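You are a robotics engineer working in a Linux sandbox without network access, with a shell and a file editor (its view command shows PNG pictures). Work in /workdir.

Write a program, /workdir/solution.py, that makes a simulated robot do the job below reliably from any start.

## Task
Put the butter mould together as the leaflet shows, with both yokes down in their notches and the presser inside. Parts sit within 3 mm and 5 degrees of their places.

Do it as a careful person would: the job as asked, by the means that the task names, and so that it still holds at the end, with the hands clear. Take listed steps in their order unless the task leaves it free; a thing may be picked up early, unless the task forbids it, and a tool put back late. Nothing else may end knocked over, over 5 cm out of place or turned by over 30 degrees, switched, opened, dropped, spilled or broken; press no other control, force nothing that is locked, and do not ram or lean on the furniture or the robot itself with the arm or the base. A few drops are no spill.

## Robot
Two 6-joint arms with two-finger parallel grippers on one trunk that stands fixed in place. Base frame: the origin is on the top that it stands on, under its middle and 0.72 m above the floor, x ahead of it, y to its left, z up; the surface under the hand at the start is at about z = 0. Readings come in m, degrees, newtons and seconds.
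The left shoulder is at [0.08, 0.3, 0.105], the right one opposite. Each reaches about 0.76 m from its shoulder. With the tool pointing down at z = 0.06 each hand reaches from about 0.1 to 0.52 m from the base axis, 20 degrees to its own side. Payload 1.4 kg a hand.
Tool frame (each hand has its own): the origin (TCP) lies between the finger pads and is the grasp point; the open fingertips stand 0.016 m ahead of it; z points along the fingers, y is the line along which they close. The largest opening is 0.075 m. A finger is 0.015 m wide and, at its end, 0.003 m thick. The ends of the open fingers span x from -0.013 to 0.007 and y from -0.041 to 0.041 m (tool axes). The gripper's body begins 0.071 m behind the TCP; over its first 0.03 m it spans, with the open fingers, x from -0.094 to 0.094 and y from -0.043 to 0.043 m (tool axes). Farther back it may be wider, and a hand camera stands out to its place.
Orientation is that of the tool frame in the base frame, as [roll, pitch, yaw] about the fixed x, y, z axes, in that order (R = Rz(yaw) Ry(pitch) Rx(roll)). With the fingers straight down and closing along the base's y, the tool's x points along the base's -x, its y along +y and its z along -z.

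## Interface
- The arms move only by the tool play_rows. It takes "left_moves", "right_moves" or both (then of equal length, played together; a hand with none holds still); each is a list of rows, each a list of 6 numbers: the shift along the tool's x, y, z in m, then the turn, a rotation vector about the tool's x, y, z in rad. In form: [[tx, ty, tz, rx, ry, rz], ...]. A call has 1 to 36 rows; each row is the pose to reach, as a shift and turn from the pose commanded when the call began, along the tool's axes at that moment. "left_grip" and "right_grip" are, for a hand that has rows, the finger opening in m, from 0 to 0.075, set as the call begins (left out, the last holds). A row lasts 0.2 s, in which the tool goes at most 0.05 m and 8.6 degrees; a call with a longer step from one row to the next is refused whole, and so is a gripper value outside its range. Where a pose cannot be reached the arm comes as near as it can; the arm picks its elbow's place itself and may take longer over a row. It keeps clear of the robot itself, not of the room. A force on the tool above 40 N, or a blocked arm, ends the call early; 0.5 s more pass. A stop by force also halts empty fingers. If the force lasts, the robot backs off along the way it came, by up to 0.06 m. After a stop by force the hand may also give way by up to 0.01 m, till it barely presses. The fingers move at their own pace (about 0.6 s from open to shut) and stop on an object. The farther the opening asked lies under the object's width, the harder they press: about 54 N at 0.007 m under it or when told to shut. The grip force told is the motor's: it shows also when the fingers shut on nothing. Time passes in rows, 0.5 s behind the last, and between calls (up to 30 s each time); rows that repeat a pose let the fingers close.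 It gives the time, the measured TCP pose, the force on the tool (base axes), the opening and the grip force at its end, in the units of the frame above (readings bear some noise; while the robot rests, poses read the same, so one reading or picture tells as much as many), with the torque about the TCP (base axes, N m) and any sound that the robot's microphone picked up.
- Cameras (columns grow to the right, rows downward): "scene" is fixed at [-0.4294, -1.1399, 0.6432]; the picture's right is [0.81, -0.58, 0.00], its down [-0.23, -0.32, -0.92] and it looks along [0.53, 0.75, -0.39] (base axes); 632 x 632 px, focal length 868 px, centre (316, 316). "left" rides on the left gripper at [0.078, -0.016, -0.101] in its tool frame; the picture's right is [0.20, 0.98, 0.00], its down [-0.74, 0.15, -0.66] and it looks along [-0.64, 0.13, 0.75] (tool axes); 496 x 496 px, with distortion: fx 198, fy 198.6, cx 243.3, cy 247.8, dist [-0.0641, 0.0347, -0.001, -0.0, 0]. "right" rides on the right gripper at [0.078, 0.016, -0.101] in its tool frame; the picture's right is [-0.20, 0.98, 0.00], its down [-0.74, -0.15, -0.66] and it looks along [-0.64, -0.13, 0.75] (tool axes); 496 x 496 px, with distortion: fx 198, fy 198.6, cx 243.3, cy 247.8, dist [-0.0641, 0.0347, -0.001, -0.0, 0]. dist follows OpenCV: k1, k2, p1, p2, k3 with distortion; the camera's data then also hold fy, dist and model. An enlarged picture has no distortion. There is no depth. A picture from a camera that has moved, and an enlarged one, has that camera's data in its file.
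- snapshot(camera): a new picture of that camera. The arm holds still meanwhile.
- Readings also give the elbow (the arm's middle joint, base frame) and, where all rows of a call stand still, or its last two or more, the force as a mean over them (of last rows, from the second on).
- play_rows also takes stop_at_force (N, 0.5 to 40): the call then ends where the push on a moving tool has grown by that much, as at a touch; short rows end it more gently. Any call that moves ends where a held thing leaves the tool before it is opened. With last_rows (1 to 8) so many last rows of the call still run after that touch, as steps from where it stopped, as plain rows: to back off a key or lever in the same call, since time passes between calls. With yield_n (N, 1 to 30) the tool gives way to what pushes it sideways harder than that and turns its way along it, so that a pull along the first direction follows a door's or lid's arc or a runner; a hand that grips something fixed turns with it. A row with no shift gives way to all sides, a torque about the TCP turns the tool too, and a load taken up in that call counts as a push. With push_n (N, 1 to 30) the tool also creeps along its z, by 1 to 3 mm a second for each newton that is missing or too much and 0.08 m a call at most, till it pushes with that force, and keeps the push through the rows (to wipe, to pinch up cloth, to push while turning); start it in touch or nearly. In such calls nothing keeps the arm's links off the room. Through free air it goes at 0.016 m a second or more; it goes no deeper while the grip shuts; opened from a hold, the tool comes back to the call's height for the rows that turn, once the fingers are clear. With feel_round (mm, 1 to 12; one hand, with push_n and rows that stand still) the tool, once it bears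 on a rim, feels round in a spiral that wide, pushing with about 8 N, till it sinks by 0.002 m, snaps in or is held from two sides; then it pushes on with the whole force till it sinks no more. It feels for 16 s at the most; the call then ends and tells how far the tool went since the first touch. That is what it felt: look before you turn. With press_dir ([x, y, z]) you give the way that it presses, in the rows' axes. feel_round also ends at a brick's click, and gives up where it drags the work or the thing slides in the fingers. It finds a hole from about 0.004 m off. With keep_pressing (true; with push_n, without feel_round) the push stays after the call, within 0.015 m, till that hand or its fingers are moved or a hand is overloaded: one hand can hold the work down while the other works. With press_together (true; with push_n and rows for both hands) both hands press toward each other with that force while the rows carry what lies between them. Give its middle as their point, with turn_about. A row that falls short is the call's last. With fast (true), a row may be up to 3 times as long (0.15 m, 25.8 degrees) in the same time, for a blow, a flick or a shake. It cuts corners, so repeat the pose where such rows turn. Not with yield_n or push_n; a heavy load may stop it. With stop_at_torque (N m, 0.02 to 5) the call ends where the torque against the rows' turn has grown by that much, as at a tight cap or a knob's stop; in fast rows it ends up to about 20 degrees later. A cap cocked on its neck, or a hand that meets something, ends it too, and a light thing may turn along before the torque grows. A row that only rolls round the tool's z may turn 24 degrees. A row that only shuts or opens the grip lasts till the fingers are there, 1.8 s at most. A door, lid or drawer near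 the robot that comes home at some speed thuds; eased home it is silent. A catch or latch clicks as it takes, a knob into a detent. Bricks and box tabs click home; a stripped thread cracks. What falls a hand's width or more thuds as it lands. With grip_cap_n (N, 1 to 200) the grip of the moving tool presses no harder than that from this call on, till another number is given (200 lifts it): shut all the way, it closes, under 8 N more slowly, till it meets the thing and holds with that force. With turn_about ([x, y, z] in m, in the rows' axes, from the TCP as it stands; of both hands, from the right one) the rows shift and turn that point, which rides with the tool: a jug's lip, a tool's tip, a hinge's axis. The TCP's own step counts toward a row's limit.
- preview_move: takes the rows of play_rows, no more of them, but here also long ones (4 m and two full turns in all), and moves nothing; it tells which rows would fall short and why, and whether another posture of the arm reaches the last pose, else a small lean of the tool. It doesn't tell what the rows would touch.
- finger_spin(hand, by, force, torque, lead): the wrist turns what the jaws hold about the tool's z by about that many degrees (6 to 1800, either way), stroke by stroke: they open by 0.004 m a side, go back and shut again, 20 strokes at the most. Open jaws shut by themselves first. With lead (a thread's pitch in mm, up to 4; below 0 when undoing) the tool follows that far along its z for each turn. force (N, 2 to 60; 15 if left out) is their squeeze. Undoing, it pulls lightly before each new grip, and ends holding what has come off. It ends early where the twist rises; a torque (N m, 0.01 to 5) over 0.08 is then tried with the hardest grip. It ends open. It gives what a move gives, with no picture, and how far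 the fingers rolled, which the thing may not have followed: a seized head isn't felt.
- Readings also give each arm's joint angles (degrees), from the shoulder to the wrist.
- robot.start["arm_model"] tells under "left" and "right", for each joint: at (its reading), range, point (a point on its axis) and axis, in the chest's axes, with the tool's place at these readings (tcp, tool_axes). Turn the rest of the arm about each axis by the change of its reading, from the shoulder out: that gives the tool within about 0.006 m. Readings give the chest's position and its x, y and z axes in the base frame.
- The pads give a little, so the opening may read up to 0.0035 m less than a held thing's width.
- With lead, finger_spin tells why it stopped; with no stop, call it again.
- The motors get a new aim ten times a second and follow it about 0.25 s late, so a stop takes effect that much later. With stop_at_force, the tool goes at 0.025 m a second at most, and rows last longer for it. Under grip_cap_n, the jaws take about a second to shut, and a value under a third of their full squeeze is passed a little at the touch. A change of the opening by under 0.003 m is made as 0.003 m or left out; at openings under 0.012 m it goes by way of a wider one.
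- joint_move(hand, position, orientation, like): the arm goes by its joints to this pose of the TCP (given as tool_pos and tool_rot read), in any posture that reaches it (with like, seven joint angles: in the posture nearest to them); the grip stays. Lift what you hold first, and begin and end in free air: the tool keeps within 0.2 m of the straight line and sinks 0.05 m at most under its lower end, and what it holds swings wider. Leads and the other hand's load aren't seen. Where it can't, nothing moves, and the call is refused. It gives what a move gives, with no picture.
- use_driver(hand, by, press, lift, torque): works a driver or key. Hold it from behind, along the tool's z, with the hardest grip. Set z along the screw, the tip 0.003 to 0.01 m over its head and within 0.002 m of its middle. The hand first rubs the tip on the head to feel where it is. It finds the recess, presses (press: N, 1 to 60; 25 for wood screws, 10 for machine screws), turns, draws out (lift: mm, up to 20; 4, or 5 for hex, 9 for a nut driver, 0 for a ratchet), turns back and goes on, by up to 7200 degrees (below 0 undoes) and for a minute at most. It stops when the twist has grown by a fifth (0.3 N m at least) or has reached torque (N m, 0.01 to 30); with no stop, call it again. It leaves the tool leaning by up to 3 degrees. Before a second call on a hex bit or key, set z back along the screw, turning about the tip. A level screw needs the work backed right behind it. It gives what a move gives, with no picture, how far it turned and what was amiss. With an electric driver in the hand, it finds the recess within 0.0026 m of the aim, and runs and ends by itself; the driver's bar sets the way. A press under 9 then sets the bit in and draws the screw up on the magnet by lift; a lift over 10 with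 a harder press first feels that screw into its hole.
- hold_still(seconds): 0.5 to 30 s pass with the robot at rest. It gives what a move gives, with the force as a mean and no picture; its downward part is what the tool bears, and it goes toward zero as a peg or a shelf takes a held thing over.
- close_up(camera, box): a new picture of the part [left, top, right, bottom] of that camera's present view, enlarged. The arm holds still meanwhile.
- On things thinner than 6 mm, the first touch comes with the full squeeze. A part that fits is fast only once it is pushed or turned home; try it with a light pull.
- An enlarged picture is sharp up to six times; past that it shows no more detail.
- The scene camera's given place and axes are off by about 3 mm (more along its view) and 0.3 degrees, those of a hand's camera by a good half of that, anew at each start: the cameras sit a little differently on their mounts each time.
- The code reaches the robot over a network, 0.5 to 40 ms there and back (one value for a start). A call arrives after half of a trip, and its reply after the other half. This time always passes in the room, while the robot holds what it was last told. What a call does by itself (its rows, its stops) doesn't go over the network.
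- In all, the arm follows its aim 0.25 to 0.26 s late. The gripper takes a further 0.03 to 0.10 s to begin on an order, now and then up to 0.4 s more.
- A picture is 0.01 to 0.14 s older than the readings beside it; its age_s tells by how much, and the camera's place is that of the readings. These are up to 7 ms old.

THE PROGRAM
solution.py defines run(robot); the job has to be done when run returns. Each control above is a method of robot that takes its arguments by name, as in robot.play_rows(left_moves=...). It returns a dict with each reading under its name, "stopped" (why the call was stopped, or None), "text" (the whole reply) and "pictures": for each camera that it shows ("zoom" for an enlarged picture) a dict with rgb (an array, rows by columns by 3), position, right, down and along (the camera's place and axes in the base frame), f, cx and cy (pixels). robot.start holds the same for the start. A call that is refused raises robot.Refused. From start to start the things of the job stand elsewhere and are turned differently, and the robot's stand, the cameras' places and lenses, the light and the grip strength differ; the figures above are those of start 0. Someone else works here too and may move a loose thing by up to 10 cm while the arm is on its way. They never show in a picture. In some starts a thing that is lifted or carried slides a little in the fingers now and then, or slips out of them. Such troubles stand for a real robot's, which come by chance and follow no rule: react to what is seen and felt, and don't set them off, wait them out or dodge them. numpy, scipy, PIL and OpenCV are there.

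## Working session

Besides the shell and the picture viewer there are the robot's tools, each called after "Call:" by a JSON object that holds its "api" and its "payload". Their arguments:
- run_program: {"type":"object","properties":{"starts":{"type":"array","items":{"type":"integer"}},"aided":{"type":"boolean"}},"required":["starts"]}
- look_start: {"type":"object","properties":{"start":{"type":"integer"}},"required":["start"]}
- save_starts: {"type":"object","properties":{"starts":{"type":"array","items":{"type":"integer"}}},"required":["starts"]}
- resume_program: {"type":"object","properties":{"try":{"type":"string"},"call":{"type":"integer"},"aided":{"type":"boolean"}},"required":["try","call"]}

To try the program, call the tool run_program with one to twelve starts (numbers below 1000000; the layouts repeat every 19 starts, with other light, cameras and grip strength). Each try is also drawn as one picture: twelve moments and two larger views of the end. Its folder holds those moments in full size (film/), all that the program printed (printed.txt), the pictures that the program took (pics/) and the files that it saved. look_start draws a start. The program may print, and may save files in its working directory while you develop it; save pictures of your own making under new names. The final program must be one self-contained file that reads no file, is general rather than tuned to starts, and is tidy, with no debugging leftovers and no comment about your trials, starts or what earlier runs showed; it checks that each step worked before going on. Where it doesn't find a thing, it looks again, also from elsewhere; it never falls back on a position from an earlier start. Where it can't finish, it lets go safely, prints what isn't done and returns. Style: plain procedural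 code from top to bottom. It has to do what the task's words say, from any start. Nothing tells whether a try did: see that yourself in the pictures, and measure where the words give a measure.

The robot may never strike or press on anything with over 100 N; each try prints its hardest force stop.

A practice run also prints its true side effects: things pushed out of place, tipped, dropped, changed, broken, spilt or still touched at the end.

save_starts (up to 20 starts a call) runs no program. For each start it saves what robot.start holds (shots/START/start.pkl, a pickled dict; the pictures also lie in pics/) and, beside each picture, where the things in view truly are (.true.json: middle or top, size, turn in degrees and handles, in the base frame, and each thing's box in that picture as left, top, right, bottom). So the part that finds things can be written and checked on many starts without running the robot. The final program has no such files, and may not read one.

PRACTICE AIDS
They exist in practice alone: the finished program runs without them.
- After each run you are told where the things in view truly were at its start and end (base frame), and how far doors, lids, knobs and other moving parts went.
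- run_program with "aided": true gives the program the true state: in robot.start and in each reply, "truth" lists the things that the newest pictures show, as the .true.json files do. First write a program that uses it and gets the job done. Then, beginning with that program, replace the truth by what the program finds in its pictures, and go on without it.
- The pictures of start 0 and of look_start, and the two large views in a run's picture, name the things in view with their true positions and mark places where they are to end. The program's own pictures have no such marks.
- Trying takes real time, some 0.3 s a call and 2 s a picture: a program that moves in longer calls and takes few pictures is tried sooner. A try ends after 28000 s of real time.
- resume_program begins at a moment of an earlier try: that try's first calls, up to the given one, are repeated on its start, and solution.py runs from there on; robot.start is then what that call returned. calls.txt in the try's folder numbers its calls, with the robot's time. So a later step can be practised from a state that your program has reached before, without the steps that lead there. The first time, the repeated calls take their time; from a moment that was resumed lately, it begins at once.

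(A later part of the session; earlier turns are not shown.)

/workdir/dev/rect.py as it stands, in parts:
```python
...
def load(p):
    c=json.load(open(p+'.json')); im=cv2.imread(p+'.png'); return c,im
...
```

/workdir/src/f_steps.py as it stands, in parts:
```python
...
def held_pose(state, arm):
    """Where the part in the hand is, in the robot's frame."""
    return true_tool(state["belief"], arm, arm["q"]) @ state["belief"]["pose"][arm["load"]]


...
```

View /workdir/dev/a.png

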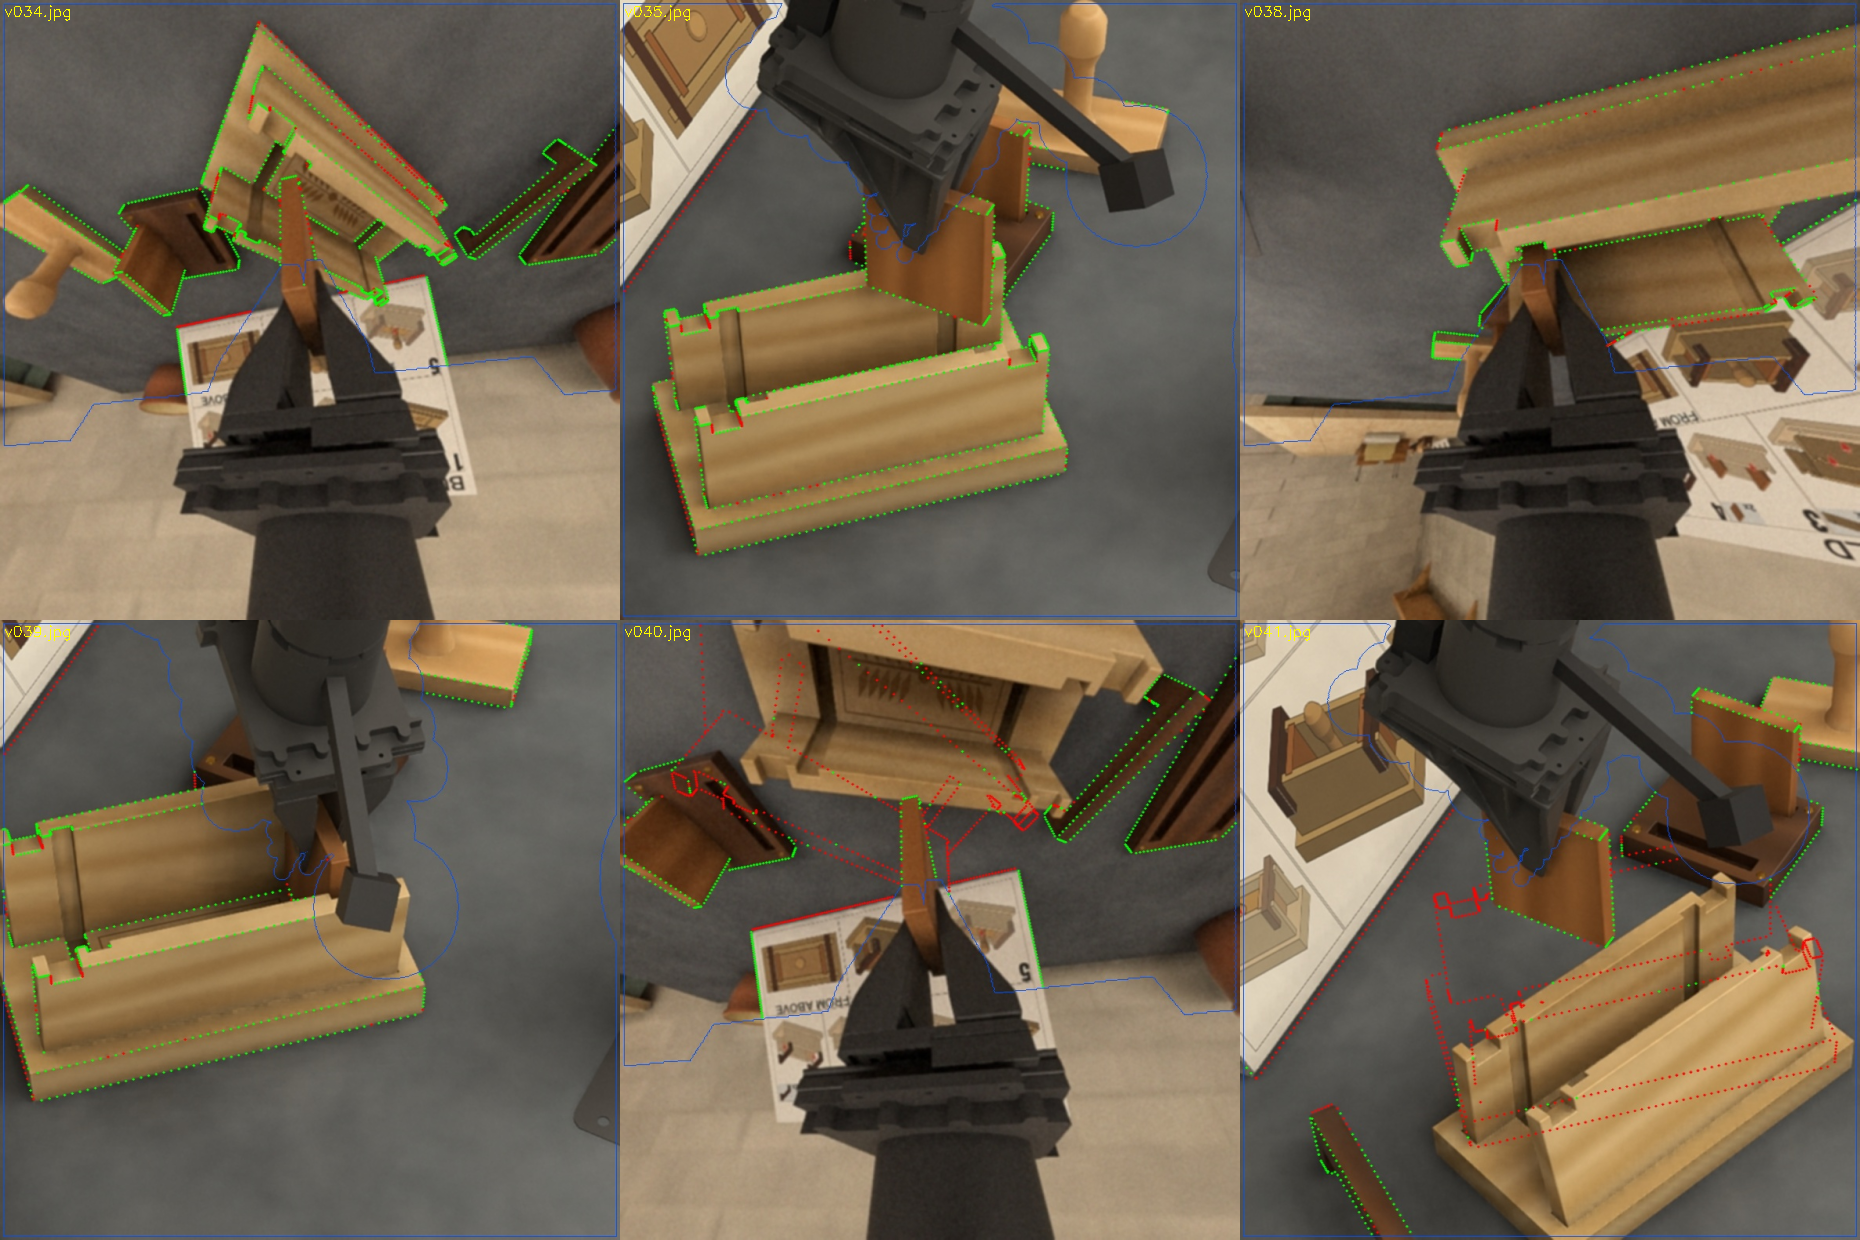

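View /workdir/runs/011_start2/film.png

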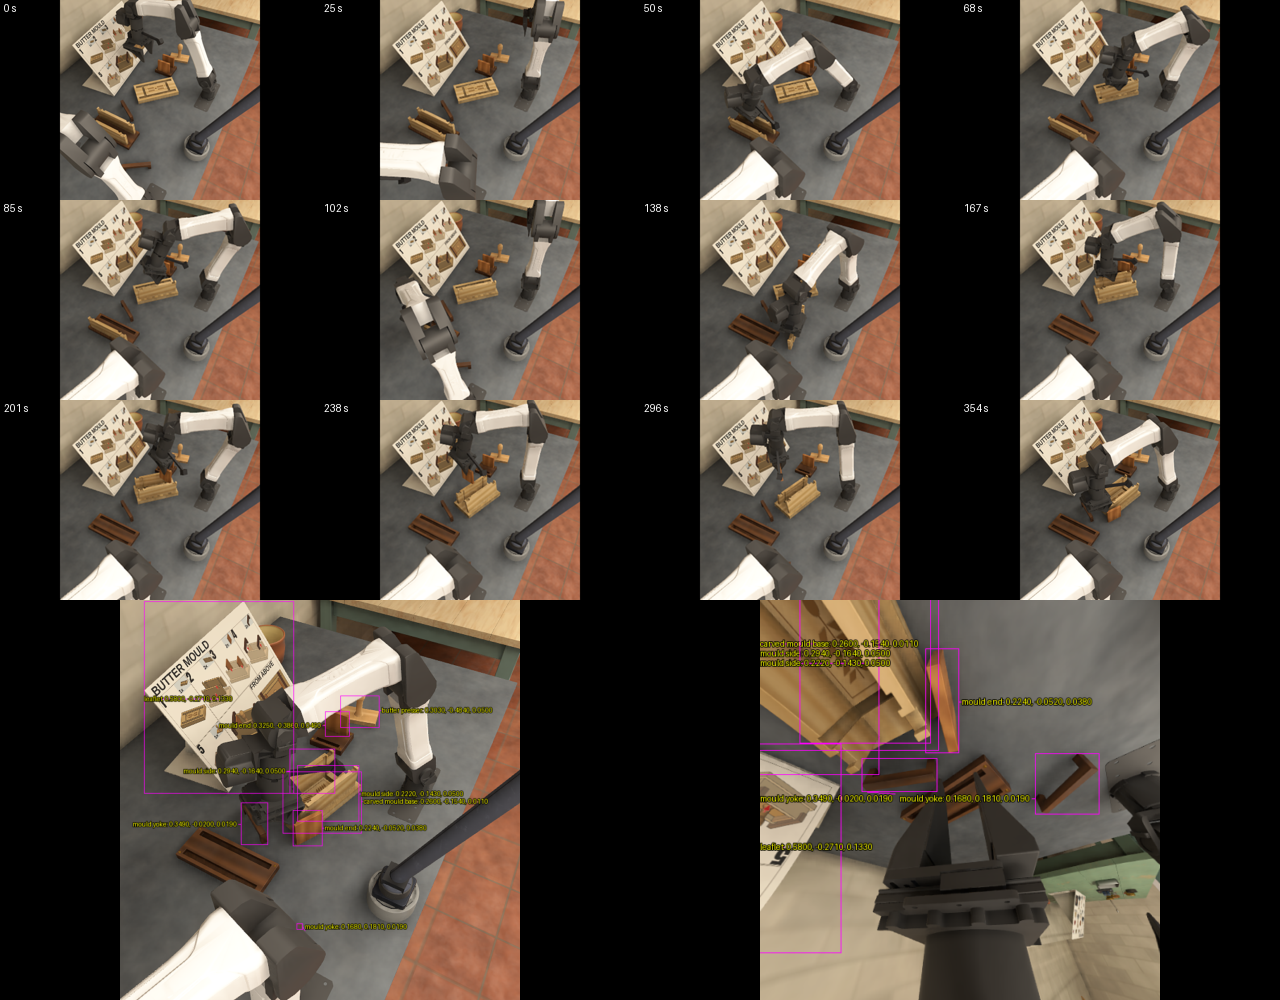

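```bash
cd /workdir; cat > dev/t1.py <<'E'
exec(open('/workdir/dev/lib.py').read())
for f in ('fit109','fit133'):
    st=pickle.load(open('runs/011_start2/%s.pkl'%f,'rb')); arm=st['arms']['right']; b=st['belief']
    print(f,np.degrees(arm['q']), 'held', held_pose(st,arm)[:3,3]*1e3, 'hold', inv(b['pose']['end 1'])[:3,3]*1e3, inv(b['pose']['end 1'])[:3,2], inv(b['pose']['end 1'])[:3,0])
for n in (37,38,39,40,41):
    st,cam,call,truth=pickle.load(open('runs/011_start2/u%03d.pkl'%n,'rb')); arm=st['arms']['right']
    print(n,cam,call,np.degrees(arm['q']),held_pose(st,arm)[:3,3]*1e3)
    for t in truth:
        if 'base' in t['name'] or 'end' in t['name'] or 'side' in t['name']: print('    ',t['name'],np.array(t['centre'])*1e3,t.get('yaw'),t.get('tilt'))
print(truth[0])
E
python3 dev/t1.py
```

```text
fit109 [ -6.53  -7.95 116.48  53.06   0.58  -4.87] held [ 317.72 -336.21   46.54] hold [ 0.16 -1.03 54.8 ] [ 0.27  0.01 -0.96] [-0.96 -0.01 -0.27]
fit133 [ 19.87 -18.29 111.63  79.41  17.08  64.49] held [ 238.25 -246.28   97.59] hold [-1.85 -1.17 56.96] [ 0.29  0.   -0.96] [-0.96 -0.01 -0.29]
37 right 117 [ 22.36 -16.38 110.44  69.06   8.44  22.87] [ 263.51 -224.97   99.87]
     carved mould base [ 299. -198.   11.] -135.0 0
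     mould side [ 324. -223.   50.] -135.0 0
     mould end [ 268. -224.  139.] -90.0 1
     mould side [ 273. -173.   50.] 45.0 0
     mould end [ 325. -386.   46.] -90.0 0
38 right 130 [ 20.13 -19.77 129.07  60.08  16.9   64.68] [ 251.37 -241.86   25.81]
     carved mould base [ 299. -198.   11.] -135.0 0
     mould side [ 327. -226.   50.] -135.0 7
     mould end [ 256. -238.   66.] -134.0 1
     mould side [ 271. -169.   50.] 45.0 7
     mould end [ 325. -386.   46.] -90.0 0
39 scene 131 [ 20.13 -19.77 129.07  60.08  16.9   64.68] [ 250.33 -240.95   26.97]
     carved mould base [ 299. -198.   11.] -135.0 0
     mould side [ 327. -226.   50.] -135.0 7
     mould end [ 256. -238.   66.] -134.0 1
     mould side [ 271. -169.   50.] 45.0 7
     mould end [ 325. -386.   46.] -90.0 0
40 right 135 [27.79 -0.35 97.43 66.38  9.91 27.78] [ 322.97 -173.9    95.25]
     carved mould base [ 264. -155.   11.] -109.0 0
     mould side [ 297. -167.   50.] -109.0 0
     mould end [ 326. -171.  137.] -90.0 1
     mould side [ 237. -146.   53.] 71.0 13
     mould end [ 325. -386.   46.] -90.0 0
41 scene 136 [27.79 -0.35 97.43 66.38  9.91 27.78] [ 322.74 -174.1    96.4 ]
     carved mould base [ 264. -155.   11.] -109.0 0
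     mould side [ 297. -167.   50.] -109.0 0
     mould end [ 327. -171.  137.] -89.0 1
     mould side [ 236. -146.   53.] 71.0 12
     mould end [ 325. -386.   46.] -90.0 0
{'name': 'carved mould base', 'centre': [0.264, -0.155, 0.011], 'size': [0.204, 0.108, 0.022], 'yaw': -109.0, 'tilt': 0, 'foot_top_z': [0.0, 0.022]}
```

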